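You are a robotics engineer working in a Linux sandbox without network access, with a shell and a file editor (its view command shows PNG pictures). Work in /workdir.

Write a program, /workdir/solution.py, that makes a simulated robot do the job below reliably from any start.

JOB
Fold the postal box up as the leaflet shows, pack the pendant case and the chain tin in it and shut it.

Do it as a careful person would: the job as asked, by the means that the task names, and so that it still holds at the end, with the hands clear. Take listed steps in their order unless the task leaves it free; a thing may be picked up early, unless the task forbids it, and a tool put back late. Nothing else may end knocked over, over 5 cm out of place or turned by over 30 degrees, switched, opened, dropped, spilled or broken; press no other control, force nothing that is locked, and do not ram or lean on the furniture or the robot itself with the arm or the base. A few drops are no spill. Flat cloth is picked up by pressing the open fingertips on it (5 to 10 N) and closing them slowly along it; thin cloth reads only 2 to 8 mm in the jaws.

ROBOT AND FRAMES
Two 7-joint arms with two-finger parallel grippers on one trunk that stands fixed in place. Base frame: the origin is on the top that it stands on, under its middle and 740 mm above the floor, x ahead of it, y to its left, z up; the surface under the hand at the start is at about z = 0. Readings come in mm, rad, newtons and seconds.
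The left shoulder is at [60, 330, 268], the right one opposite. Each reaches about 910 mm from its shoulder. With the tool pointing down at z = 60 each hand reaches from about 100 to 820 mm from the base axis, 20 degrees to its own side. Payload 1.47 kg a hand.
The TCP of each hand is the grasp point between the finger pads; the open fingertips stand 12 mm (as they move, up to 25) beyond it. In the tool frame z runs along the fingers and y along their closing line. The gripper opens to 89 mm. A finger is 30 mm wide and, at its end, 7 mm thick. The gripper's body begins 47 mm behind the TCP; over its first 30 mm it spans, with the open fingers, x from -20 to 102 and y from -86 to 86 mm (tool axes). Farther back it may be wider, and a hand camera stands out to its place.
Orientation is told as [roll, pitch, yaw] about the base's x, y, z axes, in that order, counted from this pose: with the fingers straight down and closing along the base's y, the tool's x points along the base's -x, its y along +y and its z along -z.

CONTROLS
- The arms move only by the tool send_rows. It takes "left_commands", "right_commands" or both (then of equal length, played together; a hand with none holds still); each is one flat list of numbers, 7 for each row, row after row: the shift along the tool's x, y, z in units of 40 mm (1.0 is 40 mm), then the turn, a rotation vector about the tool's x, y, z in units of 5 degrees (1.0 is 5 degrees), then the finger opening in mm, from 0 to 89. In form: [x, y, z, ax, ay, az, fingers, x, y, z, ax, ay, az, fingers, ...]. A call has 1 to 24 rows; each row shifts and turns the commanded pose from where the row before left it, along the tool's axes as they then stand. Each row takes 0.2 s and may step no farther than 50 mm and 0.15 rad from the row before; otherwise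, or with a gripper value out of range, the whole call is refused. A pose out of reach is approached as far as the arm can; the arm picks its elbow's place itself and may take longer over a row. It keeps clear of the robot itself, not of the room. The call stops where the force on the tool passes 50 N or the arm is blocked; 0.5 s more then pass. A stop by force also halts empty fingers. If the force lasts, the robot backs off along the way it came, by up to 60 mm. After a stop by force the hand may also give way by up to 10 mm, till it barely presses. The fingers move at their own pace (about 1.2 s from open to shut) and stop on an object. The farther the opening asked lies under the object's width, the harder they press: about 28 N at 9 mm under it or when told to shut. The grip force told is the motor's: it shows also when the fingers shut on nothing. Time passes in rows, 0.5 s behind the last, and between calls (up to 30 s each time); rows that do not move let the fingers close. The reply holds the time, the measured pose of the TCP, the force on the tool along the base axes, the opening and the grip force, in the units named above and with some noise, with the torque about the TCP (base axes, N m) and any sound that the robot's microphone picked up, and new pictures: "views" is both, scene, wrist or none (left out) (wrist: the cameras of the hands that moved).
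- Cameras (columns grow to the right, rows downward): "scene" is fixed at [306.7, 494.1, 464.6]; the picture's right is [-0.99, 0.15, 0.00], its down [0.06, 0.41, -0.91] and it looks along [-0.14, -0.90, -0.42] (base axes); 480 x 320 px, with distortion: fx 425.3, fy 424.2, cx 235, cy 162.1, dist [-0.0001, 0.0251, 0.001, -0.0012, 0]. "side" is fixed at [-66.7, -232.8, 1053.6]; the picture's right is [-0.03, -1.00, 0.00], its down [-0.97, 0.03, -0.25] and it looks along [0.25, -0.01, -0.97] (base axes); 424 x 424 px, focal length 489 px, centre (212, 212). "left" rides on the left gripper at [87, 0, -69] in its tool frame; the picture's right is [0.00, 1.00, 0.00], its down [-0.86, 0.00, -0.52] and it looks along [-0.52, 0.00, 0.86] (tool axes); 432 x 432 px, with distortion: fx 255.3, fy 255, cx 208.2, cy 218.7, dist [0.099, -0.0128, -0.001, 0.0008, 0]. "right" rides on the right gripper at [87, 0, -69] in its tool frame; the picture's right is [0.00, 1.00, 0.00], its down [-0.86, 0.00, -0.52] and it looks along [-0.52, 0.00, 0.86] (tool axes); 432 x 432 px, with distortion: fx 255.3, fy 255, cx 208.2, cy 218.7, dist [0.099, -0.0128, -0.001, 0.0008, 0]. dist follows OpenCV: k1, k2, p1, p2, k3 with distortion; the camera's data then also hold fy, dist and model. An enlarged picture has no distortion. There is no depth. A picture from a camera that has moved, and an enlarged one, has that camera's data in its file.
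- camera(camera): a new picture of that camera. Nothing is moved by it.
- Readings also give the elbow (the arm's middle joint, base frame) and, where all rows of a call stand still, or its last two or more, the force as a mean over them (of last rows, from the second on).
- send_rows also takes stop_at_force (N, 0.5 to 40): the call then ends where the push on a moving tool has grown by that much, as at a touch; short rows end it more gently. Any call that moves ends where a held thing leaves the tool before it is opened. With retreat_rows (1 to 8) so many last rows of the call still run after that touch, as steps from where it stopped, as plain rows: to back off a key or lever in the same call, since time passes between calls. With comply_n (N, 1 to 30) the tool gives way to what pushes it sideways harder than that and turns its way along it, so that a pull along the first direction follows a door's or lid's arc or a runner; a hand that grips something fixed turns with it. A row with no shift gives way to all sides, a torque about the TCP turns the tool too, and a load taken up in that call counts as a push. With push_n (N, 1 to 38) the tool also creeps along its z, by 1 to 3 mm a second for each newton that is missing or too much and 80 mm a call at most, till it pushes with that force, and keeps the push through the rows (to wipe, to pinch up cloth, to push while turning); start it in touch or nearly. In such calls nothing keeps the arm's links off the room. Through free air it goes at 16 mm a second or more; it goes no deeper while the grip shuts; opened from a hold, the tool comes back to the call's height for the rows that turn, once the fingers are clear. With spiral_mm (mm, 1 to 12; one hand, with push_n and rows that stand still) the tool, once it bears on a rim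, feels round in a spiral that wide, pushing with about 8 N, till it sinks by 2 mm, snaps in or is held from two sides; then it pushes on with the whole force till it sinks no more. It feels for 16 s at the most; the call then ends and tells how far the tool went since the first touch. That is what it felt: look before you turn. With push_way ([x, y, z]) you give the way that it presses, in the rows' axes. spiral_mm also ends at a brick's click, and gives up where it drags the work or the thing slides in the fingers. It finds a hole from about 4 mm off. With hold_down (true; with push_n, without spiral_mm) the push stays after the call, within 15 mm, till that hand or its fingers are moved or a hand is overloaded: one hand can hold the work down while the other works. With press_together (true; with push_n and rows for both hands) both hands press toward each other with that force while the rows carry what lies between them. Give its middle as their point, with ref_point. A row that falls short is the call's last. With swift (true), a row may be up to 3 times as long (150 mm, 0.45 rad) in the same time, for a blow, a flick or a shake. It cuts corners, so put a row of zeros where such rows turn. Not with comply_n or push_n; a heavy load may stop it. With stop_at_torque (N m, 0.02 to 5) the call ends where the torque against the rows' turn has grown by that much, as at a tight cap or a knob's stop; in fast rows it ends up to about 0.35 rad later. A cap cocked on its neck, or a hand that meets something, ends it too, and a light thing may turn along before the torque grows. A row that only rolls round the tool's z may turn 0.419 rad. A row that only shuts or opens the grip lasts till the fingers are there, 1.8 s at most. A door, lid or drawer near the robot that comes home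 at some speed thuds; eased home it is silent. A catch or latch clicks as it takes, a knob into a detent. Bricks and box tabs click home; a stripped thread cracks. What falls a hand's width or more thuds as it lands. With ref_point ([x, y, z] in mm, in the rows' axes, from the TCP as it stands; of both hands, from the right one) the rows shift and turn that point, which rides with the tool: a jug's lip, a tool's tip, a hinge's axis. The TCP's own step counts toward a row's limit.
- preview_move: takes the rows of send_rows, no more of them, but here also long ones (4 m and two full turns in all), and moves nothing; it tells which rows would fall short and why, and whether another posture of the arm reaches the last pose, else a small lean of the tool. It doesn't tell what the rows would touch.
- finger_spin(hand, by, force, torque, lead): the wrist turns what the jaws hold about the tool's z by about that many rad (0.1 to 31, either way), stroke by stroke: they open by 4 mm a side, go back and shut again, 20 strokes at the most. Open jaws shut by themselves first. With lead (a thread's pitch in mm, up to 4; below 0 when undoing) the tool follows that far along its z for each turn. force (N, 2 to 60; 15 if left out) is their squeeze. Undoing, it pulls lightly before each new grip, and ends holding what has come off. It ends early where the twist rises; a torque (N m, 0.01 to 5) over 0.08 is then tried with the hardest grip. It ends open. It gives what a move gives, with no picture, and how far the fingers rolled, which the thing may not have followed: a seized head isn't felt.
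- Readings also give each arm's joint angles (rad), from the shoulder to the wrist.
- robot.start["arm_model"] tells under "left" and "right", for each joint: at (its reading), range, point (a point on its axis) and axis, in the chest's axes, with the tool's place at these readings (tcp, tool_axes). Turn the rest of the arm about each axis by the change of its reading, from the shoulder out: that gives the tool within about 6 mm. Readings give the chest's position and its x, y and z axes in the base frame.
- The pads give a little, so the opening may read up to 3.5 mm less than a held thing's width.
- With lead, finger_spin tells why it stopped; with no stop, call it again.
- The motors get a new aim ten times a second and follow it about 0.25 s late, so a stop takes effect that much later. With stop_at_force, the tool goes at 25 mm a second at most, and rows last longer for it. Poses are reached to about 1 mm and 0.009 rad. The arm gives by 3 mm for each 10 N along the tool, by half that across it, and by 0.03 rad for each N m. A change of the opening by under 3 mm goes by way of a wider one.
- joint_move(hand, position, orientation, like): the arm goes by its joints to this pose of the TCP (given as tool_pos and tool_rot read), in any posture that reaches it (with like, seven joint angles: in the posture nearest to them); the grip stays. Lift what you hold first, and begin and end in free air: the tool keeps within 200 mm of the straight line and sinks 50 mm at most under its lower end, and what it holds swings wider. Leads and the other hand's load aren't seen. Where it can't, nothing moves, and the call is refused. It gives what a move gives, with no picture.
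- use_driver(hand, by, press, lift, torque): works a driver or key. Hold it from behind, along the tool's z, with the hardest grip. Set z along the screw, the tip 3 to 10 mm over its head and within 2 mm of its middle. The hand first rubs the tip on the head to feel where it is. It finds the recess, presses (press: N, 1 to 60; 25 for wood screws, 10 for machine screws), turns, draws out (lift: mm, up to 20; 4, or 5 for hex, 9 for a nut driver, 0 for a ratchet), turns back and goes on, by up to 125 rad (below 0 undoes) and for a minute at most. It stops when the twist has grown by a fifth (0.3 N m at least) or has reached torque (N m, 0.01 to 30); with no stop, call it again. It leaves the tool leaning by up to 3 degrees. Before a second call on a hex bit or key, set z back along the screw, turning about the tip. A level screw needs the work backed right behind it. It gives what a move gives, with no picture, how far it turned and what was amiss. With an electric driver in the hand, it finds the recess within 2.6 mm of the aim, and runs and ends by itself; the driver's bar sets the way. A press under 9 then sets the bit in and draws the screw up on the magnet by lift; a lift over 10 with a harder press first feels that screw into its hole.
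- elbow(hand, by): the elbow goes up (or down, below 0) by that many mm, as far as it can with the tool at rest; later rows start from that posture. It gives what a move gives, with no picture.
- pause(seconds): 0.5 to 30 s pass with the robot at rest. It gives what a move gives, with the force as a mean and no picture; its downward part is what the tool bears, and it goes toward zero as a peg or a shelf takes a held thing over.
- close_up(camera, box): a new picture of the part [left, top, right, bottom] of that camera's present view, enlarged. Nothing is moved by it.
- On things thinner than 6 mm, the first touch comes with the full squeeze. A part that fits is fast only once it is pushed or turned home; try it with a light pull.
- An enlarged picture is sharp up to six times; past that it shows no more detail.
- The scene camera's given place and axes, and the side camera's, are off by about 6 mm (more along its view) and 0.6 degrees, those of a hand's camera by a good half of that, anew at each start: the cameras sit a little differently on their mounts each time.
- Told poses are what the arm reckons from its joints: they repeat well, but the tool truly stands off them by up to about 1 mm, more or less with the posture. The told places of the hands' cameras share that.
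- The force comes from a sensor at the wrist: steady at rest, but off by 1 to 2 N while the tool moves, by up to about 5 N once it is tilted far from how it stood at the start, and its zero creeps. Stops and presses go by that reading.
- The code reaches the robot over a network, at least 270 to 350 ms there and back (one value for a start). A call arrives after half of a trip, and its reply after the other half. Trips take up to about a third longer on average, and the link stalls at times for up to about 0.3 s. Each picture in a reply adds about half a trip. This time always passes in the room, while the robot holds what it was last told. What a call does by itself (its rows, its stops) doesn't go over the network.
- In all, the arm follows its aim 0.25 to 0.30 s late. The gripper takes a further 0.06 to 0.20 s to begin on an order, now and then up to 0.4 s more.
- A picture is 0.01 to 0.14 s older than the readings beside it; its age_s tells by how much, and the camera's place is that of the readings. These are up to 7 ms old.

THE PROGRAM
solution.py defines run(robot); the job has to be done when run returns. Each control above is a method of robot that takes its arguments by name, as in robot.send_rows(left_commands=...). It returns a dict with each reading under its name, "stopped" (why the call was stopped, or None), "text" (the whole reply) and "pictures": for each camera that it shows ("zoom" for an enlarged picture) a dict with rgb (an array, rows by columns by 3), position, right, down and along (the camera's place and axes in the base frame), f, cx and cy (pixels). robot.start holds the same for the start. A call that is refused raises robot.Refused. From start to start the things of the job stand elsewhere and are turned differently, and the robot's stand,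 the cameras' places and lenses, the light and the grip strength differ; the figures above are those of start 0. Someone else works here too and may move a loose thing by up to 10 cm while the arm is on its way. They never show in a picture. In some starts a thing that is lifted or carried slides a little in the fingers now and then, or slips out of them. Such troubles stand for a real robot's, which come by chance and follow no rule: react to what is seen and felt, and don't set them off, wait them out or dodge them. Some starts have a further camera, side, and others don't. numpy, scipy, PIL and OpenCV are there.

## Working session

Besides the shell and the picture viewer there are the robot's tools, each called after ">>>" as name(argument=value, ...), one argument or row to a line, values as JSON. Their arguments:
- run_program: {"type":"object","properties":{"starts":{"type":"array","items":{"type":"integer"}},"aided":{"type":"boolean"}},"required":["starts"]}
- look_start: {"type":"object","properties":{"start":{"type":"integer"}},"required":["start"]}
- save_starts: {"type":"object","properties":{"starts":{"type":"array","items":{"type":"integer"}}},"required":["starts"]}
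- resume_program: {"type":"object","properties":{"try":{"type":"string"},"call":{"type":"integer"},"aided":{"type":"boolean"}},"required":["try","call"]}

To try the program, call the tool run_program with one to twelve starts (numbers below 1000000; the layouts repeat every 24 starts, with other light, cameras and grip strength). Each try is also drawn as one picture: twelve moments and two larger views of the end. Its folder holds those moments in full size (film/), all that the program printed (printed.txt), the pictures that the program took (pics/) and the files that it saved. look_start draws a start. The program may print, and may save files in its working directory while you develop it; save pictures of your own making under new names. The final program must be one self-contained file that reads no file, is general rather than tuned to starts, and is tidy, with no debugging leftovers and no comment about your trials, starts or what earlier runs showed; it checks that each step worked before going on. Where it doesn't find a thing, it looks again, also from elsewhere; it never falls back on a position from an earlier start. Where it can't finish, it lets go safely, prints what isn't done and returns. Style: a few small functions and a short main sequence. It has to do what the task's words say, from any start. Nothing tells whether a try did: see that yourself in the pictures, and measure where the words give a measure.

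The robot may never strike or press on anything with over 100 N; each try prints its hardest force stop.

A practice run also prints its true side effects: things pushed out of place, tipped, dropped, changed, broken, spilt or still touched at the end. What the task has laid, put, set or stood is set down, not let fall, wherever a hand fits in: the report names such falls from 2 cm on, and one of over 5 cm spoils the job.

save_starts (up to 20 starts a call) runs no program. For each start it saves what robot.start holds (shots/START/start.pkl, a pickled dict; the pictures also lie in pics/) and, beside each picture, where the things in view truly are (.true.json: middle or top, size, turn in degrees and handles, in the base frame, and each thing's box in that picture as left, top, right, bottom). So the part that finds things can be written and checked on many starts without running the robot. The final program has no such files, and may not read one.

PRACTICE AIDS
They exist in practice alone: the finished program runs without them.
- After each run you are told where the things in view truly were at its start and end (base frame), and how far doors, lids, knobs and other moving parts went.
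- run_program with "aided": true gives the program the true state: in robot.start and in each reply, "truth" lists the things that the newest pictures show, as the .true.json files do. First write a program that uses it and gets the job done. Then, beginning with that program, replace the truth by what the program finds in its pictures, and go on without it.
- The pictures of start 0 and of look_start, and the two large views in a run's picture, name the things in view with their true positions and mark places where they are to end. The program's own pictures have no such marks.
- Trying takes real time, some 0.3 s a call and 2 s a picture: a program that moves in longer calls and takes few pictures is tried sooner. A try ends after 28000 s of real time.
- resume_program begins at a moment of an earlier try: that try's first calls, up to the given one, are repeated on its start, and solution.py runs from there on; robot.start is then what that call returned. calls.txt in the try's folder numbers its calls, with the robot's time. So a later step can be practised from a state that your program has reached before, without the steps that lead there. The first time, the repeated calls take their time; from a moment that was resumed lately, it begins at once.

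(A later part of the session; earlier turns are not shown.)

```bash
cd /workdir; cat src/4_room.py src/5_steps.py
```

```text
# ---------------------------------------------------------------- the room

CELL = 4.0
CORNER = np.array([-400.0, -900.0])
GRID = np.stack(np.meshgrid(np.arange(290) * CELL + CORNER[0], np.arange(450) * CELL + CORNER[1], 0, indexing="ij"), -1)[:, :, 0]
# The robot's own columns and camera pole, as rods with two ends and a radius.
FIXTURES = np.array([(60, 330, 0, 60, 330, 270, 62), (60, -330, 0, 60, -330, 270, 62), (0, 0, 0, 0, 0, 50, 54),
                     (-100, 0, 90, 48, 0, 90, 40), (0, 0, 110, -138, 0, 690, 26)], float)
BOARD = np.array([(-50, -95, 9), (50, -95, 9), (50, 95, 9), (-50, 95, 9)], float)
SHELF_EDGE, SHELF_HEIGHT = 415.0, 600.0


def cells(points):
    index = np.clip(np.round((points[..., :2] - CORNER) / CELL).astype(int), 0, np.array(GRID.shape[:2]) - 1)
    return index[..., 0], index[..., 1]


def footprint(polygons, place):
    mask = np.zeros(GRID.shape[:2], np.uint8)
    for polygon in polygons:
        cv2.fillPoly(mask, [np.stack(cells(to_base(place, polygon))[::-1], -1).astype(np.int32)], 1)
    return mask > 0


def distance_from(mask):
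    """For each cell, how far it lies outside the mask; negative inside it."""
    if not mask.any():
        return np.full(mask.shape, 999.0)
    return CELL * np.where(mask, 0.5 - ndimage.distance_transform_edt(mask), ndimage.distance_transform_edt(~mask) - 0.5)


def votes(views, kind, height=0.0):
    """For each cell, how many views show this kind of colour at this height."""
    total = np.zeros(GRID.shape[:2])
    for view in views:
        points = GRID + UP * height
        near = np.linalg.norm(points - view.position, axis=-1) < 2.7 * (view.position[2] - height)
        total += near * (sample(getattr(view, kind), view.project(points)) > 0.5)
    return total


def search(evidence, polygons, yaws, rim=0, allowed=True):
    """The place at which these polygons cover the most evidence, and the mean evidence there,
    less that of a rim so many cells wide round them. Only the allowed cells count as places."""
    best = (None, -np.inf)
    half = int(max(np.linalg.norm(polygon[:, :2], axis=1).max() for polygon in polygons) / CELL) + rim + 2
    for yaw in yaws:
        inside = np.zeros((2 * half + 1,) * 2, np.uint8)
        for polygon in polygons:
            cv2.fillPoly(inside, [np.round(to_base((0, 0, yaw), polygon)[:, 1::-1] / CELL + half).astype(np.int32)], 1)
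        pattern = inside / inside.sum()
        if rim:
            away = ndimage.distance_transform_edt(inside == 0)
            around = (away > 1.5) & (away <= rim + 1)
            pattern -= around / around.sum()
        score = cv2.filter2D(evidence.astype(np.float32), -1, pattern, borderType=cv2.BORDER_CONSTANT) * allowed
        if score.max() > best[1]:
            best = np.r_[GRID[np.unravel_index(score.argmax(), score.shape)][:2], yaw], score.max()
    return best


def search_box(views, angles, yaws):
    """A rough place of the box anywhere on the table, or None."""
    evidence = np.where(votes(views, "table") > 0, -1.0, np.minimum(votes(views, "card") - 0.5 * votes(views, "white"), 2) / 2)
    place, score = search(evidence, [panel for panel in shape(angles)[0] if panel[:, 2].max() < 30], yaws, rim=8 if angles else 0)
    return place if score > 0.3 else None


def search_board(views):
    """The place of the wooden board that the things lie on, or None."""
    evidence = np.where(votes(views, "table", 9) > 0, -1.0, np.minimum(votes(views, "wood", 9), 1))
    place, score = search(evidence, [BOARD], range(0, 180, 3))
    return place if score > 0.25 else None


# A thing shows as a patch of one shade, whose middle lies at about one level whether it is on the board or not.
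Thing = namedtuple("Thing", "name width shade level outline yaws slot")
THINGS = [Thing("pendant case", 54, "dark", 15, np.array([37 * heading(a) for a in range(45, 360, 90)]), range(0, 90, 3), 1),
          Thing("chain tin", 49, "bright", 24, np.array([23 * heading(a) for a in range(0, 360, 15)]), [0], -1)]


def search_thing(views, thing, allowed):
    """The place of a thing among the allowed cells, as the view that shows it best has it, or None."""
    bare = votes(views, "table", thing.level) + votes(views, "wood", thing.level) > 0
    allowed = allowed & ~ndimage.binary_erosion(bare, iterations=2)
    place, score = max((search(votes([view], thing.shade, thing.level), [thing.outline], thing.yaws, 4, allowed) for view in views),
                       key=lambda found: found[1])
    return place if score > 0.84 else None


def fixture_gap(points):
    gap = np.inf
    for rod in FIXTURES:
        span, offset = rod[3:6] - rod[:3], points - rod[:3]
        offset -= np.clip(offset @ span / (span @ span), 0, 1)[..., None] * span
        gap = np.minimum(gap, np.sqrt((offset * offset).sum(-1)) - rod[6])
    return gap


class Room:
    """Where the table bears, and how far each place is from what stands on or around it."""

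    def __init__(self, views, box_cover, board):
        table = (votes(views, "table") > 0) | ndimage.binary_dilation(box_cover, iterations=3) & (votes(views, "card") > 0)
        table |= fixture_gap(GRID) < 45
        on_board = footprint([BOARD], board) if board is not None else np.zeros_like(table)
        table = ndimage.binary_closing(table | ndimage.binary_dilation(on_board, iterations=4), iterations=2)
        drop = ~table & (votes(views, "black") > votes(views, "grey"))
        behind_robot = (fixture_gap(GRID) < 140) & (GRID[..., 0] < 60) & (votes(views, "gaudy") == 0)
        free = table | drop | behind_robot | ndimage.binary_dilation(box_cover, iterations=2)
        patches, count = ndimage.label(~ndimage.binary_closing(free, iterations=2))
        small = np.bincount(patches.ravel(), minlength=count + 1)[patches] * CELL ** 2 < 220 ** 2
        self.support = -distance_from(table)
        self.fixed = [(80.0, distance_from((patches > 0) & small)), (999.0, distance_from((patches > 0) & ~small))]
        self.loose = [(30.0, distance_from(on_board))]

    def with_loose(self, *obstacles):
        """This room with other loose things in it, each given as a height and a mask."""
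        room = copy.copy(self)
        room.loose = [(height, distance_from(mask)) for height, mask in obstacles]
        return room

    def things_gap(self, points):
        index, gap = cells(points), np.inf
        for height, away in self.fixed + self.loose:
            beside, over = away[index], points[..., 2] - height
            gap = np.minimum(gap, np.where((beside > 0) & (over > 0), np.hypot(beside, over), np.maximum(beside, over)))
        return gap

    def arm_gap(self, hand, balls):
        """Least gap between an arm (in one or many postures) and the room."""
        centres, radii = balls[0][..., UPPER_ARM:, :], balls[1][UPPER_ARM:]
        shelf = np.hypot(np.maximum(SHELF_EDGE - centres[..., 0], 0), np.maximum(SHELF_HEIGHT - centres[..., 2], 0))
        shoulder = np.linalg.norm(centres - SHOULDER[OTHER[hand]], axis=-1) - 115
        return (np.min([self.things_gap(centres), fixture_gap(centres), shelf, shoulder], axis=0) - radii).min(axis=-1)

    def box_gap(self, places, angles):
        """Least gap between the box (at one or many places) and the room; flat card slips under the robot."""
        outline = box_points(angles)
        points = to_base(places, outline)
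        gap = self.things_gap(points).min(axis=-1)
        if (outline[:, 2] > 5).any():
            gap = np.minimum(gap, fixture_gap(points[..., outline[:, 2] > 5, :]).min(axis=-1))
        return gap

    def bearing(self, places, points):
        """How far inside the table's edge the outermost of these points of the box frame lies."""
        return self.support[cells(to_base(places, np.array(points, float)))].min(axis=-1)
# ---------------------------------------------------------------- the steps, in the frame of the box

HOVER = 115.0
PAD = 15.5
# The outer profile of a finger: thickness against distance from its end.
FINGER = np.array([(0, 0), (3, 0), (6, 3), (13, 10), (13, 40)], float)
SIDE_NAME = {1: "right", -1: "left"}


def above(pose, height=HOVER):
    return pose.moved(UP * (height - pose.tip[2]))


def on_card(spot, axes, height=CARD):
    """Shut fingers whose lowest edge rests on a level surface."""
    return Pose(np.r_[spot[:2], height + abs(axes[2, 0]) * 15 + abs(axes[2, 1]) * 3.5], axes)


def hold(hand, pose, load):
    hand.move([above(pose)])
    hand.move([pose.moved(UP * 8)], step=25)
    hand.tare()
    hand.move([pose, pose.bearing(load)], step=4)
    hand.press(load)


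def let_go(hand, pose):
    hand.move([pose.moved(UP), pose.moved(UP * 12)], step=8)
    hand.move([pose.moved(UP * 12 - pose.axes[:, 2] * 100)])


def hold_behind(hand, crease, out, distance, lean, toward, camera):
    """Presses the blank down in line with a fold; the headings count from the one away from the fold."""
    pose = on_card(crease - heading(out) * distance, tool(out + 180 + camera, lean, out + 180 + toward))
    hold(hand, pose, UP * 32 - heading(out) * 4)
    return pose


def lift_edge(hand, crease, out, width, preload, angle):
    """Raises a flat panel by the friction of a fingertip pressed against its edge.
    Returns the pose function of that fingertip: distance from the crease, and height."""
    outward = heading(out)

    def at(distance, height):
        return Pose(crease + outward * (distance + PAD) + UP * height, tool(out))

    hand.move([at(width + 8, HOVER)])
    hand.move([at(width + 8, 10)], step=25)
    hand.tare()
    hand.move([at(width + 8, 0).bearing(UP * 5)], step=4)
    tip, force = hand.feel()
    table = tip[2] - (force[2] < 1.5)
    load = UP * 2.5 + outward * preload
    hand.move([at(width + 4, table).bearing(UP * 2.5), at(width, table).bearing(UP * 2.5 + outward * 1.5),
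               at(width, table).bearing(load)], step=4)
    extra = hand.press(load)
    error = (hand.feel()[0] - at(width, table).tip) @ outward
    if abs(error) > 7:
        raise Upset("the fingertip did not meet the edge")
    arc = []
    for a in np.linspace(0, angle, 9)[1:]:
        radial, tangent = outward * cos(a) + UP * sin(a), UP * cos(a) - outward * sin(a)
        pose = at(width * cos(a) + 1.5 * sin(a), table + width * sin(a)).moved(extra)
        arc.append(pose.bearing(radial * preload - tangent * 210 / width))
    hand.move(arc)
    crease = crease + outward * error
    return at


def stand_up(hand, crease, out, width):
    """Lifts a short panel, gets under it and pushes it upright."""
    at, outward = lift_edge(hand, crease, out, width, 11, 38), heading(out)
    height = width * sin(38)
    hand.move([at(width * 0.85 + 4, height - 4), at(width + 6, height - 12), at(width + 6, 3)], step=6)
    hand.move([at(width - 1, 3).bearing(outward * 7), at(width * 0.92, 12).bearing(outward * 7),
               at(width * 0.75, 21).bearing(outward * 5), at(width * 0.4, 25), at(0, 26)], step=6)
    return at


def overfold(hand, at, out, radius, angle, last_load):
    """Bends an upright panel on, so that it springs back to upright."""
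    arc = [at(radius * cos(a) - 1.5 * sin(a), 1.5 + radius * sin(a) - 1.5 * cos(a)) for a in np.r_[125:angle:15, angle]]
    hand.move([pose.bearing(heading(out) * 2 + UP * 2) for pose in arc[:-1]] + [arc[-1].bearing(last_load)], step=6)


def fold_side(work, aid, side, along, **holding):
    out = 90 - 90 * side
    crease = np.array([86.5 * side, along, 0])
    held = hold_behind(aid, crease, out, **holding)
    at = stand_up(work, crease, out, 51.5)
    overfold(work, at, out, 38, 151, heading(out) * 4 + UP * 12)
    work.wait(9)
    work.move([at(30, 26), at(30, HOVER)], step=15)
    let_go(aid, held)


def pinch(hand, pose, opening):
    hand.move([above(pose.opened(opening))])
    hand.move([above(pose.opened(opening), 65)])
    hand.move([pose.opened(opening)], step=12)
    hand.grip(0)


def unpinch(hand, pose, opening):
    hand.grip(opening)
    hand.move([above(pose.opened(opening))], step=25)


def fold_ear(work, aid, side, end, lean, camera):
    """One hand pinches the side while the other sweeps its ear round, nearly flat against it."""
    held = Pose(np.array([86.5 * side, -47 * end, 24]), tool(-90 * end, lean, -90 * end))
    axes = tool(90 * end + camera, 8, 90 * end)

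    def behind(angle, gap=0):
        ear = np.array([-side * sin(angle), end * cos(angle), 0])
        ahead = np.array([-side * cos(angle), -end * sin(angle), 0])
        back = gap + 1.5 + 13 * abs(ahead @ axes[:, 1]) + PAD * abs(ahead @ axes[:, 0])
        return Pose(np.array([86.5 * side, 68.3 * end, 16]) + 38 * ear - back * ahead, axes)

    pinch(aid, held, 50)
    work.move([above(behind(-42, 5))])
    work.move([above(behind(-42, 5), 65)])
    work.move([behind(-42, 5)], step=12)
    work.move([behind(a) for a in np.r_[-30:170:15, 170]], step=7)
    work.move([behind(a) for a in range(150, 45, -15)], step=12)
    work.move([above(behind(60))], step=25)
    unpinch(aid, held, 50)


def raise_front(work, aid, lean, camera):
    crease, outward = np.array([0, -71.6, 0]), heading(-90)
    held = hold_behind(aid, crease, -90, 107.6, lean, 0, camera)
    at = lift_edge(work, crease, -90, 107.4, 8, 42)
    work.move([at(84, 68), at(113, 57), at(115, 4)], step=8)
    arc = [at(107 * cos(a), min(45, 107 * sin(a) - 14)).bearing(outward * 4) for a in (18, 26, 34, 45, 60, 75)]
    work.move([at(105, 4).bearing(outward * 5)] + arc + [at(8, 45)], step=6)
    work.move([at(100, 45), at(100, 150)], step=15)
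    let_go(aid, held)


def roll_front(work, aid, flip, lean, camera):
    """Open fingers roll the inner wall over the ears, pinch the double wall and press its tabs home."""

    def at(inward, height, tilt, grip):
        tip = np.array([0, -71.6 + inward - grip / 2 * cos(tilt), height - grip / 2 * sin(tilt)])
        return Pose(tip, tool(flip, tilt, -90), grip)

    def along(angle):
        return np.array([-cos(angle), sin(angle)])

    def touching(wall, bend):
        normal = along(wall + bend + 90)
        profile = FINGER @ [[cos(25), sin(25)], [-sin(25), cos(25)]]
        spot = [0, 1.5] + 51.6 * along(wall) + 6.8 * along(wall + 0.7 * bend) + 41 * along(wall + bend) - 1.5 * normal
        return at(*(spot - profile[np.argmax(profile @ normal)]), 25, 50)

    held = hold_behind(aid, np.array([0, -71.6, 0]), -90, 107.6, lean, 0, camera)
    work.move([above(at(-112, 60, 25, 50), 150)])
    work.move([at(-112, 60, 25, 50)], step=25)
    roll = ((45, 15), (58, 18), (70, 22), (80, 28), (84, 42), (82, 58), (81, 74), (80, 90))
    work.move([touching(*angles) for angles in roll] + [at(37, 52, 20, 48), at(35, 40, 14, 44)], step=5, swing=2.3)
    nearer = held.moved([0, -29, 0])
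    aid.move([held.moved(UP * 5), nearer.moved(UP * 5), nearer], step=10)
    aid.move([nearer.bearing(UP * 28)], step=4)
    aid.press(UP * 28)
    work.move([at(31, 30, 9, 37), at(28, 20, 4, 33), at(27, 10, 0, 29), at(21, 12, 0, 23), at(15, 14, 0, 17)], step=5, swing=2.3)
    wall = Pose(np.array([0, -68.2, 15]), tool(flip))
    work.move([wall, wall])
    work.grip(0)
    work.check_width(9, 4)
    let_go(aid, nearer)
    work.move([wall.moved(-2 * UP).bearing(UP * 12)], step=4)
    work.grip(30)
    work.move([above(wall.opened(30), 75)], step=25)
    top = Pose(np.array([0, -66, WALL_TOP]), tool(flip))
    work.grip(0)
    work.move([top.moved(UP * 7)])
    work.move([top, top.bearing(UP * 28)], step=2.5)
    work.move([top.moved(UP * 2), above(top)], step=15)


def fold_wing(work, aid, side, **holding):
    out = 90 - 90 * side
    crease = np.array([82 * side, 202, 0])
    held = hold_behind(aid, crease, out, **holding)
    at = stand_up(work, crease, out, 43)
    overfold(work, at, out, 33, 168, heading(out) + UP * 4)
    work.wait(2)
    work.move([at(-10, 35), at(25, 35), at(25, HOVER)], step=15)
    let_go(aid, held)


def fold_flap(work, aid, **holding):
    """The flap is bent only to upright: what springs back of it keeps the lid shut."""
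    crease = np.array([0, 255.7, 0])
    held = hold_behind(aid, crease, 90, **holding)
    at = stand_up(work, crease, 90, 42.8)
    work.move([at(35, 26), at(35, HOVER)], step=15)
    let_go(aid, held)


def front_edge(inward, height, lean):
    """Shut fingers that lean out over the front wall, given by their inner edge."""
    axes = tool(-90, lean, -90)
    return Pose(np.array([0, inward, height]) + PAD * axes[:, 0], axes)


def hold_front(hand, lean):
    pose = front_edge(-68.2 + 31 * cos(lean), WALL_TOP + 31 * sin(lean), lean)
    hold(hand, pose, [0, -1, 22])
    return pose


def raise_back(work, aid, side, lean):
    """Swings the back wall up by a wing of the lid, and leads it back as far as it springs."""

    def wing(angle, grip, back=0):
        axes = tool(90, 30 - angle * 0.8, 90)
        tip = np.array([82 * side, 71.6 + 131 * cos(angle) - PAD * sin(angle), 1.5 + 131 * sin(angle) + PAD * cos(angle)])
        return Pose(tip - back * axes[:, 2], axes, grip)

    held = hold_front(aid, lean)
    work.move([above(wing(0, 36, 55))])
    work.move([wing(0, 36, 55)])
    work.move([wing(0, 36)], step=10)
    work.grip(0)
    work.move([wing(a, 0) for a in range(5, 76, 5)], step=10)
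    work.move([wing(a, 0) for a in (65, 55, 42)], step=15)
    work.grip(36)
    work.move([wing(42, 36, 90)], step=20)
    let_go(aid, held)


def shut_lid(work, aid, flip):
    """One hand brings the lid over and straddles the back corner; the other tucks the flap in."""
    back_crease, lid_crease = np.array([71.6, 1.5]), np.array([71.6, 52.6])

    def at(spot, lean):
        return Pose(np.array([0, spot[0] + 40 * cos(lean), spot[1] - 40 * sin(lean)]), tool(flip, lean, 90), 80)

    def under(crease, distance, angle):
        normal = np.array([sin(angle), -cos(angle)])
        profile = FINGER[:4] @ [[-cos(38), sin(38)], [sin(38), cos(38)]]
        touching = profile[3 if angle < 60 else np.argmin(profile @ normal)]
        return at(crease + distance * heading(angle)[:2] + 1.5 * normal - touching, 38)

    def lid(ajar, load=(0, 0, 0)):
        lean = min(38, ajar + 15)
        spot = 73.6 - 80 * cos(lean)
        return at((spot, 52.6 + (1.5 + (71.6 - spot) * sin(ajar)) / cos(ajar)), lean).bearing(load)

    def flap(ajar, bend, distance, lean, load=(0, 0, 0)):
        a, b = 180 - ajar, 180 - ajar + bend
        spot = lid_crease + 133.1 * heading(a)[:2] + distance * heading(b)[:2] + 1.5 * heading(b - 90)[:2]
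        return front_edge(*spot, lean).bearing(load)

    held = hold_front(aid, 35)
    work.move([above(under(back_crease, 250, 30), 215)])
    work.move([under(back_crease, *spot) for spot in ((250, 30), (195, 27), (171, 30))], step=15)
    work.move([under(back_crease, *spot) for spot in ((171, 42), (170, 55), (168, 68), (167, 82))]
              + [under(lid_crease, *spot) for spot in ((113, 97), (106, 112))], step=10)
    work.move([under(lid_crease, 97, 127), under(lid_crease, 88, 137)], step=6)
    aid.move([held, held.moved(UP * 4), front_edge(-115, 80, 35), front_edge(-120, 125, 35)], step=10)
    work.move([lid(32, (0, 1, 2)), lid(25, (0, 1, 2))], step=5)
    aid.move([flap(25, 25, 36, 35)], step=10)
    aid.move([flap(25, 45, 34, 35), flap(25, 62, 33, 33, (0, -1, 1)), flap(25, 80, 33, 28, (0, -3, 1))], step=5)
    tuck = (0, -3, 0)
    work.move([lid(24, (0, 2, 1))], step=4, partner=[flap(24, 95, 33, 22, tuck), flap(24, 108, 33, 15, tuck)])
    work.move([lid(19, (0, 2.5, 2))], step=3, partner=[flap(19, 108, 29, 15, tuck)])
    work.move([lid(14, (0, 2.5, 4))], step=3, partner=[flap(14, 104, 17, 15, tuck)])
    work.move([lid(12, (0, 0, 3))], step=4, partner=[front_edge(-80, 70, 15)])
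    aid.move([front_edge(-110, HOVER, 15)], step=20)
    work.move([lid(ajar, (0, 1, 5)) for ajar in (8, 4, 2)], step=3)
    work.move([lid(3), at((2, 66), 15), at((20, 130), 15)], step=8)


def press_lid(work, aid, camera):
    """A fingertip that bridges lid and front wall brings the lid down flush."""
    pose = Pose(np.array([0, -60, WALL_TOP]), tool(camera))
    work.move([above(pose)])
    work.move([pose.moved(UP * 22)], step=20)
    work.move([pose, pose.bearing(UP * 16)], step=3)
    work.move([pose.moved(UP * 3), above(pose)], step=15)


def grasp(spot, floor, camera, lean, width):
    """Fingers that hold a thing which lies on this floor."""
    return on_card(spot, tool(camera, lean, camera), floor + 4)._replace(grip=width)


def pick_up(work, aid, floor, **grasping):
    pose = grasp((0, 0), floor, **grasping)
    wide = pose.opened(pose.grip + 24)
    work.move([above(wide)])
    work.move([wide.moved(UP * 24)], step=20)
    work.lower(wide)
    excess = work.feel()[0][2] - pose.tip[2]
    if excess > 12:
        raise Upset("a finger came down on something")
    work.move([wide.moved(UP * max(excess - 2, 0))])
    work.clasp(pose.grip)
    work.move([above(pose, 80)], step=15)
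    work.check_width(pose.grip, 6)


def set_down(work, aid, spot, floor, **grasping):
    """Lowers a held thing till it lies on the floor, and lets it go."""
    pose = grasp(spot, floor, **grasping)
    work.move([above(pose, 85)])
    work.move([pose.moved(UP * 22)], step=15)
    work.lower(pose.moved(-6 * UP))
    work.check_width(pose.grip, 6)
    work.grip(pose.grip + 14)
    work.move([above(pose.opened(pose.grip + 14))], step=20)


def drag(work, aid, pose, places):
    """A fingertip pressed on the flat blank draws it along, though not all the way."""
    hold(work, pose, UP * 8)
    work.move([pose.seen_from(place).bearing(UP * 8) for place in places], step=16)
    work.move([above(pose.seen_from(places[-1]))], step=20)


def slide(work, aid, pose, places):
    """Takes the box through these places by a wall that stands."""
    pinch(work, pose, 45)
    work.check_width(4, 8)
    work.move([pose.moved(UP / 2).seen_from(place) for place in places], step=16, swing=4)
    unpinch(work, pose.seen_from(places[-1]), 45)


# A step has ways to be done, the angles that it leaves, and the least angles that show it done.
Step = namedtuple("Step", "name act options result proof thing", defaults=(None,))
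STEEP = [dict(lean=lean, camera=0) for lean in (27, 35)]


def varied(options, **choices):
    return [{**option, **dict(zip(choices, values))} for values in product(*choices.values()) for option in options]


def holds(*distances):
    leans = [dict(lean=lean, toward=toward) for lean, toward in ((20, 0), (0, 0), (22, 45), (22, -45), (25, 85), (25, -85), (32, 0))]
    return varied(leans, distance=distances, camera=(0, 45, -45, 90, -90, 130, -130))


def packing(thing):
    """The step that puts a thing into the box, by the grasps that fit between its walls."""
    spot, walls = (38 * thing.slot, 2), box_points({"left side": 90, "right side": 90, "front wall": 90, "wall top": 90, "inner wall": 90})
    grasps = varied([dict(width=thing.width)], lean=(0, -15, 12, -28, 20, 26), camera=(0, 180) if len(thing.yaws) > 1 else (0, 180, 30, -30, 150, -150))
    grasps = [way for way in grasps if gaps_between(hand_at(grasp(spot, CARD, **way)), (walls, np.zeros(len(walls)))).min() > 2]
    return Step(thing.name, partial(set_down, spot=spot, floor=CARD), grasps, {}, {}, thing)


SIDES = [Step(f"{name} side", partial(fold_side, side=side), varied(holds(108, 130), along=(0, 35, -35)),
              {f"{name} side": 90, f"{name} front ear": -25, f"{name} back ear": -25}, {f"{name} side": 78}) for side, name in SIDE_NAME.items()]
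EARS = [Step(f"{name} {word} ear", partial(fold_ear, side=side, end=end), varied([{}], lean=(15, 25), camera=(0, 30, -30, 60, -60)),
             {f"{name} {word} ear": 85}, {f"{name} {word} ear": 50})
        for side, name in SIDE_NAME.items() for end, word in ((-1, "front"), (1, "back"))]
FRONT = Step("front wall", raise_front, STEEP, {"front wall": 45, "wall top": 8, "inner wall": 8}, {"front wall": 22})
ROLL = Step("inner wall", roll_front, varied(STEEP, flip=(0, 180)), {"front wall": 90, "wall top": 90, "inner wall": 90},
            {"front wall": 80, "wall top": 60, "inner wall": 60})
WINGS = [Step(f"{name} wing", partial(fold_wing, side=side), holds(110, 128), {f"{name} wing": 90}, {f"{name} wing": 78})
         for side, name in SIDE_NAME.items()]
FLAP = Step("flap", fold_flap, holds(80, 100), {"flap": 45}, {"flap": 28})
BACK = Step("back wall", raise_back, varied([{}], lean=(35, 25), side=(1, -1)), {"back wall": 29}, {"back wall": 18})
SHUT = Step("lid", shut_lid, varied([{}], flip=(0, 180)), {"back wall": 90, "lid": 88, "flap": 90}, {"back wall": 80, "lid": 75, "flap": 75})
FLUSH = Step("lid's edge", press_lid, varied([{}], camera=(-90, 90, -60, -120, 60, 120)), {"lid": 90}, {"lid": 84})
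STAGES = [SIDES, EARS, [FRONT], [ROLL], WINGS + [FLAP], [BACK], [packing(thing) for thing in THINGS], [SHUT], [FLUSH]]
```

```bash
cd /workdir; cat src/6_plan.py src/7_drive.py
```

```text
# ---------------------------------------------------------------- planning

FLOOR_SPOTS = [(50, -40, 0), (-50, -40, 0), (50, 95, 0), (-50, 95, 0)]


class Sketch:
    """Stands in for a hand and notes the poses that a step would take it through."""

    def __init__(self):
        self.poses, self.company, self.partner = [], [], None

    def move(self, poses, partner=(), **_):
        for hand, way in ((self, poses), (self.partner, partner)):
            for pose in way:
                hand.poses.append(pose)
                hand.company.append(max(len(hand.partner.poses) - 1, 0))

    def lower(self, pose):
        self.move([pose])

    def grip(self, opening):
        self.move([self.poses[-1].opened(opening)])

    def feel(self):
        return self.poses[-1].tip, np.asarray(self.poses[-1].load)

    def press(self, load):
        return np.zeros(3)

    def ignore(self, *_):
        pass

    tare = wait = clasp = check_width = ignore


def thin_out(poses):
    """A few poses that span them all, and for each pose the number of the nearest of those."""
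    balls = np.array([hand_at(pose)[0] for pose in poses])
    apart = np.linalg.norm(balls[:, None] - balls, axis=-1).max(axis=-1)
    kept = [int(apart.max(axis=1).argmax())]
    while apart[kept].min(axis=0).max() > 22:
        kept.append(int(apart[kept].min(axis=0).argmax()))
    return [poses[k] for k in kept], apart[kept].argmin(axis=0)


Draft = namedtuple("Draft", "option firsts tracks pairs loaded hand_gap")


def draft(act, option):
    """What one way of doing a step asks of the working hand and of the aiding one."""
    work, aid = Sketch(), Sketch()
    work.partner, aid.partner = aid, work
    act(work, aid, **option)
    used = [hand for hand in (work, aid) if hand.poses]
    tracks, nearest = zip(*(thin_out(hand.poses) for hand in used))
    pairs = set()
    if aid.poses:
        pairs = set(enumerate(work.company)) | {(i, j) for j, i in enumerate(aid.company)}
    hand_gap = min((gaps_between(hand_at(work.poses[i]), hand_at(aid.poses[j])).min() for i, j in pairs), default=99)
    loaded = [pose.tip for hand in used for pose in hand.poses if pose.load[2] > 10]
    return Draft(option, [hand.poses[0] for hand in used], tracks, {(nearest[0][i], nearest[1][j]) for i, j in pairs},
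                 loaded, hand_gap)


DRAFTS = {}


def drafts(step):
    key = step.name, repr(step.options)
    if key not in DRAFTS:
        DRAFTS[key] = [d for d in (draft(step.act, option) for option in step.options) if d.hand_gap > 8]
    return DRAFTS[key]


def track_slack(room, hand, track, places, least):
    """For each place of the box, how many mm a hand has to spare all along a track."""
    slack = np.full(len(places), 99.0)
    for pose in track:
        live = np.flatnonzero(slack >= least)
        joints, spare = solve(hand, pose.seen_from(places[live]))
        slack[live] = np.minimum(slack[live], spare * 250)
        fits = slack[live] >= least
        gap = room.arm_gap(hand, body(hand, joints[fits], pose.grip))
        slack[live[fits]] = np.minimum(slack[live[fits]], gap)
    return slack


def track_bodies(hand, track, places):
    return [body(hand, solve(hand, pose.seen_from(places))[0], pose.grip) for pose in track]


def arms_gap(plan, hand, places):
    """Least gap between the two arms during a step; the hands' own gap is settled in the draft."""
    work, aid = (track_bodies(h, track, places) for h, track in zip((hand, OTHER[hand]), plan.tracks))
    least = np.full(len(places), 99.0)
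    for i, j in plan.pairs:
        gaps = gaps_between(work[i], aid[j])
        gaps[:, ARM_PARTS:, ARM_PARTS:] = 99
        least = np.minimum(least, gaps.min(axis=(1, 2)))
    return least


def step_slack(room, step, angles, places, least, enough, barred=()):
    """For each place of the box, the slack of the best way to do a step there, and that way."""
    best, ways, known = np.full(len(places), -99.0), [None] * len(places), {}
    room_slack = np.where(room.box_gap(places, {**angles, **step.result}) >= 2, 99.0, -99.0)
    for plan, hand in product(drafts(step), HANDS):
        if (step.name, repr(plan.option), hand) in barred:
            continue
        slack = np.minimum(room_slack, room.bearing(places, plan.loaded or [(0, 0, 0)]))
        for h, track in zip((hand, OTHER[hand]), plan.tracks):
            key = h, b"".join(pose.tip.tobytes() + pose.axes.tobytes() for pose in track)
            values = known.setdefault(key, np.full(len(places), np.nan))
            new = np.isnan(values) & (slack >= least) & (best < enough)
            if new.any():
                values[new] = track_slack(room, h, track, places[new], least)
            slack = np.minimum(slack, np.nan_to_num(values, nan=-99))
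        better = np.flatnonzero((slack >= least) & (slack > best + 2) & (best < enough))
        if plan.pairs and len(better):
            slack[better] = np.minimum(slack[better], arms_gap(plan, hand, places[better]))
        for k in better[slack[better] > best[better] + 2]:
            best[k], ways[k] = slack[k], (plan, hand)
    return best, ways


Handle = namedtuple("Handle", "hand pose turns")


def handles(angles):
    """The ways to move the box: by a pinch on a wall that stands, or else by a fingertip pressed on the blank."""
    spots = [((86.5 * side, 0, 30), 90) for side, name in SIDE_NAME.items() if 70 < angles.get(f"{name} side", 0) < 110]
    if angles.get("inner wall", 0) > 80:
        spots.append(((0, -68.2, 28), 0))
    poses = [Pose(np.array(spot), tool(camera + flip, lean, camera + flip))
             for (spot, camera), flip, lean in product(spots, (0, 180), (0, 18, -18))]
    if poses:
        return [Handle(hand, pose, True) for pose, hand in product(poses, HANDS)]
    spots = (0, 0), (0, 190), (0, -115), (65, 0), (-65, 0)
    poses = [on_card(spot, tool(camera, lean, camera)) for spot, camera, lean in product(spots, (0, 90, 180, 270), (0, 22))]
    return [Handle(hand, pose, False) for pose, hand in product(poses, HANDS)]


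class Roads:
    """The cheapest ways to slide the box from its place to every other place on a lattice."""

    def __init__(self, room, place, angles, least):
        self.handles = handles(angles)
        turns = self.handles[0].turns
        pitch = 20 if turns else 10
        axes = [p + pitch * np.arange(min(np.ceil((low - p) / pitch), 0) - 1, max((high - p) // pitch, 0) + 2)
                for p, low, high in ((place[0], 60, 520), (place[1], -560, 560))]
        lattice = np.stack(np.meshgrid(*axes, place[2] + 7.5 * np.arange(48 if turns else 1), indexing="ij"), -1)
        box_gap = self.box_gaps(room, lattice, angles, place)
        number = np.where(box_gap > -99, np.cumsum(box_gap > -99).reshape(box_gap.shape) - 1, -1)
        self.places, box_gap = lattice[number >= 0], box_gap[number >= 0]
        overhang = np.clip(-room.bearing(self.places, np.vstack(shape(angles)[0])), 0, 100)
        count, links = len(self.places), list(self.neighbours(number, pitch))
        starts, ends, lengths = (np.concatenate(part) for part in zip(*links))
        rows, columns, costs = [], [], []
        for layer, handle in enumerate(self.handles, 1):
            track = [handle.pose.opened(45 * turns), above(handle.pose.opened(45 * turns))]
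            slack = track_slack(room, handle.hand, track, self.places, least)
            if not turns:
                slack = np.minimum(slack, room.bearing(self.places, [handle.pose.tip]) - 20)
            toll = 1 + overhang / 100 + np.clip(25 - box_gap, 0, 25) ** 2 / 60 + np.clip(20 - slack, 0, 20) / 10
            open_, held = (slack[starts] >= least) & (slack[ends] >= least), np.flatnonzero(slack >= least)
            rows += [starts[open_] + layer * count, held]
            columns += [ends[open_] + layer * count, held + layer * count]
            costs += [(lengths * (toll[starts] + toll[ends]) / 2)[open_], np.full(len(held), 120 + 100 * (handle.pose.axes[2, 2] > -0.99))]
        size = count * (len(self.handles) + 1)
        graph = sparse.csr_matrix((np.concatenate(costs), (np.concatenate(rows), np.concatenate(columns))), (size, size))
        here = np.linalg.norm(self.places - place, axis=1).argmin()
        cost, self.before = dijkstra(graph, directed=False, indices=here, return_predecessors=True)
        self.cost, self.box_gap = cost[:count], box_gap

    @staticmethod
    def box_gaps(room, lattice, angles, place):
        """The box's gap at each place of the lattice; -99 where it may not be."""
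        places = lattice.reshape(-1, 3)
        gaps = np.full(len(places), -99.0)
        live = room.bearing(places, FLOOR_SPOTS) >= min(5, room.bearing(place, FLOOR_SPOTS) - 1)
        least = np.minimum(6, room.box_gap(place, angles) - 1 + np.linalg.norm(places[:, :2] - place[:2], axis=1) / 20)
        live[live] = room.things_gap(to_base(places[live], np.vstack(shape(angles)[0])[::3])).min(axis=1) >= least[live]
        for part in np.array_split(np.flatnonzero(live), 20):
            gaps[part] = room.box_gap(places[part], angles)
        gaps = np.where(gaps >= least, gaps, -99).reshape(lattice.shape[:3])
        gaps[[0, -1]], gaps[:, [0, -1]] = -99, -99
        return gaps

    @staticmethod
    def neighbours(number, pitch):
        for move in product((-1, 0, 1), (-1, 0, 1), (-1, 0, 1) if number.shape[2] > 1 else (0,)):
            if move > (0, 0, 0):
                beside = np.roll(number, move, axis=(0, 1, 2))
                both = (number >= 0) & (beside >= 0)
                yield number[both], beside[both], np.full(both.sum(), np.linalg.norm(np.multiply(move, (pitch, pitch, 22))))

    def apart(self, places, target):
        """How far places are from a target, in what the handles can make good."""
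        turned = (places[..., 2] - target[2] + 180) % 360 - 180
        return np.hypot(np.linalg.norm((places - target)[..., :2], axis=-1), 2 * turned * self.handles[0].turns)

    def legs(self, goal):
        """The way to one place, as handles with the places that each takes the box through."""
        chain = [goal]
        while self.before[chain[-1]] >= 0:
            chain.append(self.before[chain[-1]])
        legs, last = [], 0
        for layer, index in (divmod(node, len(self.places)) for node in chain[::-1]):
            if layer and not last:
                legs.append((self.handles[layer - 1], []))
            if layer:
                legs[-1][1].append(self.places[index])
            last = layer
        return legs


def best_place(room, roads, stages, angles, least, barred):
    """The number of the reachable place at which the most of the coming steps can be done, or None."""
    live = np.flatnonzero(np.isfinite(roads.cost) & (roads.cost > 0) & (roads.box_gap >= min(least, 10)))
    slack, done = np.full(len(roads.places), 40.0), 0
    for stage in stages:
        if len(live) > 4000:
            live = live[np.linspace(0, len(live) - 1, 4000).astype(int)]
        slacks = np.array([step_slack(room, step, angles, roads.places[live], least, 25, barred)[0] for step in stage])
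        count = (slacks >= least).sum(axis=0)
        if not count.any():
            break
        slack[live] = np.minimum(slack[live], np.where(slacks >= least, slacks, 99).min(axis=0))
        live, done = live[count == count.max()], done + count.max()
        if count.max() < len(stage):
            break
        for step in stage:
            angles = {**angles, **step.result}
    return live[np.argmin(roads.cost[live] - 30 * np.minimum(slack[live], 25))] if done else None
# ---------------------------------------------------------------- driving the arms

Aim = namedtuple("Aim", "tcp axes grip")
MOST_ROWS = 24


def spin_between(start, goal):
    return Rotation.from_matrix(start.axes.T @ goal.axes).as_rotvec(degrees=True)


def spread_out(start, goals, step, swing):
    """One aim for each row, leading through the goals by at most `step` mm and `swing` degrees a row."""
    aims = []
    for goal in goals:
        shift, spin = goal.tcp - start.tcp, spin_between(start, goal)
        count = int(np.ceil(max(np.linalg.norm(shift) / step, np.linalg.norm(spin) / swing, 1) - 1e-6))
        aims += [Aim(start.tcp + shift * part, start.axes @ Rotation.from_rotvec(spin * part, degrees=True).as_matrix(), goal.grip)
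                 for part in np.arange(1, count + 1) / count]
        start = goal
    return aims


class Arms:
    """Moves the arms in the base frame, and keeps what they were last told and what they last read."""

    def __init__(self, robot):
        self.robot, self.reading = robot, robot.start
        self.aims = {hand: self.measured(hand) for hand in HANDS}
        self.carrier = None

    def read(self, hand, what):
        return np.array(self.reading[f"{hand}_{what}"], float)

    def measured(self, hand):
        axes = Rotation.from_euler("xyz", self.read(hand, "tool_rot")).as_matrix() @ TOOL_DOWN
        return Aim(self.read(hand, "tool_pos"), axes, float(np.clip(self.read(hand, "opening"), 0, 89)))

    def pose(self, hand):
        tcp, axes, grip = self.measured(hand)
        return Pose(tcp + axes[:, 2] * tip_length(grip), axes, grip)

    def call(self, control, **arguments):
        """Runs one control and tells why it stopped; after a stop the arms aim at where they are."""
        try:
            self.reading = getattr(self.robot, control)(**arguments)
        except self.robot.Refused as refusal:
            raise Upset(f"a move was refused: {refusal}") from None
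        stopped = self.reading["stopped"]
        if stopped:
            self.aims = {hand: self.measured(hand)._replace(grip=self.aims[hand].grip) for hand in HANDS}
        return stopped

    def send(self, rows, **options):
        """Sends one call of aims, equally many for each hand."""
        for hand, aims in rows.items():
            starts, self.aims[hand] = [self.aims[hand]] + aims, aims[-1]
            options[f"{hand}_commands"] = [float(number) for start, aim in zip(starts, aims) for number in (
                *start.axes.T @ (aim.tcp - start.tcp) / 40, *spin_between(start, aim) / 5, aim.grip * (hand != self.carrier))]
        return self.call("send_rows", views="none", **options)

    def follow(self, ways, step=40, swing=7.5):
        """Leads the hands through their aims. Card that slips out of a loose pinch is no reason to give up."""
        slips = 0
        while ways:
            rows = {hand: spread_out(self.aims[hand], way, step, swing) for hand, way in ways.items()}
            done = min(max(map(len, rows.values())), MOST_ROWS)
            ends = {hand: rows[hand][-1] if hand in rows else self.aims[hand] for hand in HANDS}
            stopped = self.send({hand: (aims + aims[-1:] * done)[:done] for hand, aims in rows.items()})
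            ways = {hand: aims[done:] for hand, aims in rows.items() if aims[done:]}
            if stopped:
                slips += 1
                if "held thing" not in stopped or self.carrier or slips > 3:
                    raise Upset(stopped)
                lead = max(rows, key=lambda hand: len(rows[hand]))
                done = 1 + np.argmin([np.linalg.norm(aim.tcp - self.aims[lead].tcp) for aim in rows[lead][:done]])
                ways = {hand: rows.get(hand, [])[done:] or [ends[hand]] for hand in HANDS}

    def grip(self, hand, opening):
        self.follow({hand: [self.aims[hand]._replace(grip=opening)]})

    def swing(self, hand, tcp, axes, joints):
        """Takes an arm by its joints to a pose in free air."""
        self.aims[hand] = Aim(tcp, axes, self.aims[hand].grip)
        orientation = Rotation.from_matrix(axes @ TOOL_DOWN).as_euler("xyz")
        try:
            stopped = self.call("joint_move", hand=hand, position=tcp.tolist(), orientation=orientation.tolist(), like=joints.tolist())
        except Upset:
            self.aims[hand] = self.measured(hand)._replace(grip=self.aims[hand].grip)
            raise
        if stopped:
            raise Upset(stopped)

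    def stand_clear(self):
        """Loosens any pinch and lifts both hands off the work."""
        for hand in sorted(HANDS, key=lambda hand: -self.pose(hand).tip[2]):
            pose = self.pose(hand)
            if pose.tip[2] < HOVER - 25:
                if pose.grip > self.aims[hand].grip + 1.5 and hand != self.carrier:
                    self.grip(hand, min(pose.grip + 25, 89))
                    pose = pose._replace(grip=self.aims[hand].grip)
                self.follow({hand: [Aim(above(pose).tcp, pose.axes, self.aims[hand].grip)]}, step=12)


class Hand:
    """One hand as the steps use it: in the frame of the box or of a thing."""

    def __init__(self, arms, name, place):
        self.arms, self.name, self.place = arms, name, np.array(place, float)
        self.spin, self.zero = turn(UP, place[2]), np.zeros(3)

    def aim(self, pose, hand):
        pose = pose.seen_from(self.place)
        return Aim(pose.tcp - compliance(hand, self.arms.read(hand, "joint angles")) @ pose.load, pose.axes, pose.grip)

    def move(self, poses, partner=(), **pace):
        """Goes through poses, pressing on as far as their loads bend the arm; the other hand may go along."""
        ways = {self.name: poses, OTHER[self.name]: partner}
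        self.arms.follow({hand: [self.aim(pose, hand) for pose in way] for hand, way in ways.items() if way}, **pace)

    def lower(self, pose):
        """Goes to a pose, or till it touches something."""
        aims = spread_out(self.arms.aims[self.name], [self.aim(pose, self.name)], 4, 2)
        self.arms.send({self.name: aims[:MOST_ROWS]}, stop_at_force=4)

    def grip(self, opening):
        if self.arms.carrier == self.name:
            self.arms.carrier = None
        self.arms.grip(self.name, opening)

    def clasp(self, width):
        """Shuts on a thing of this width, and keeps shut till the next grip."""
        self.grip(0)
        self.check_width(width, 6)
        self.arms.carrier = self.name

    def check_width(self, width, tolerance):
        if abs(self.arms.pose(self.name).grip - width) > tolerance:
            raise Upset("the fingers do not hold what they should")

    def tare(self):
        self.zero = self.arms.read(self.name, "force")

    def feel(self):
        """Where the fingertips are, and the force that they bear."""
        tip = self.arms.pose(self.name).tip - self.place * [1, 1, 0]
        return tip @ self.spin, (self.arms.read(self.name, "force") - self.zero) @ self.spin

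    def press(self, load):
        """Corrects the aim till the tool bears this load, and tells by how much."""
        start = self.arms.aims[self.name].tcp
        for _ in range(3):
            missing = self.spin @ (load - self.feel()[1])
            if np.linalg.norm(missing) < 1.6 + np.linalg.norm(load) / 14:
                break
            aim, give = self.arms.aims[self.name], compliance(self.name, self.arms.read(self.name, "joint angles"))
            self.arms.follow({self.name: [aim._replace(tcp=aim.tcp - give @ missing)]}, step=4)
        return (self.arms.aims[self.name].tcp - start) @ self.spin

    def wait(self, seconds):
        self.arms.call("pause", seconds=seconds)
```

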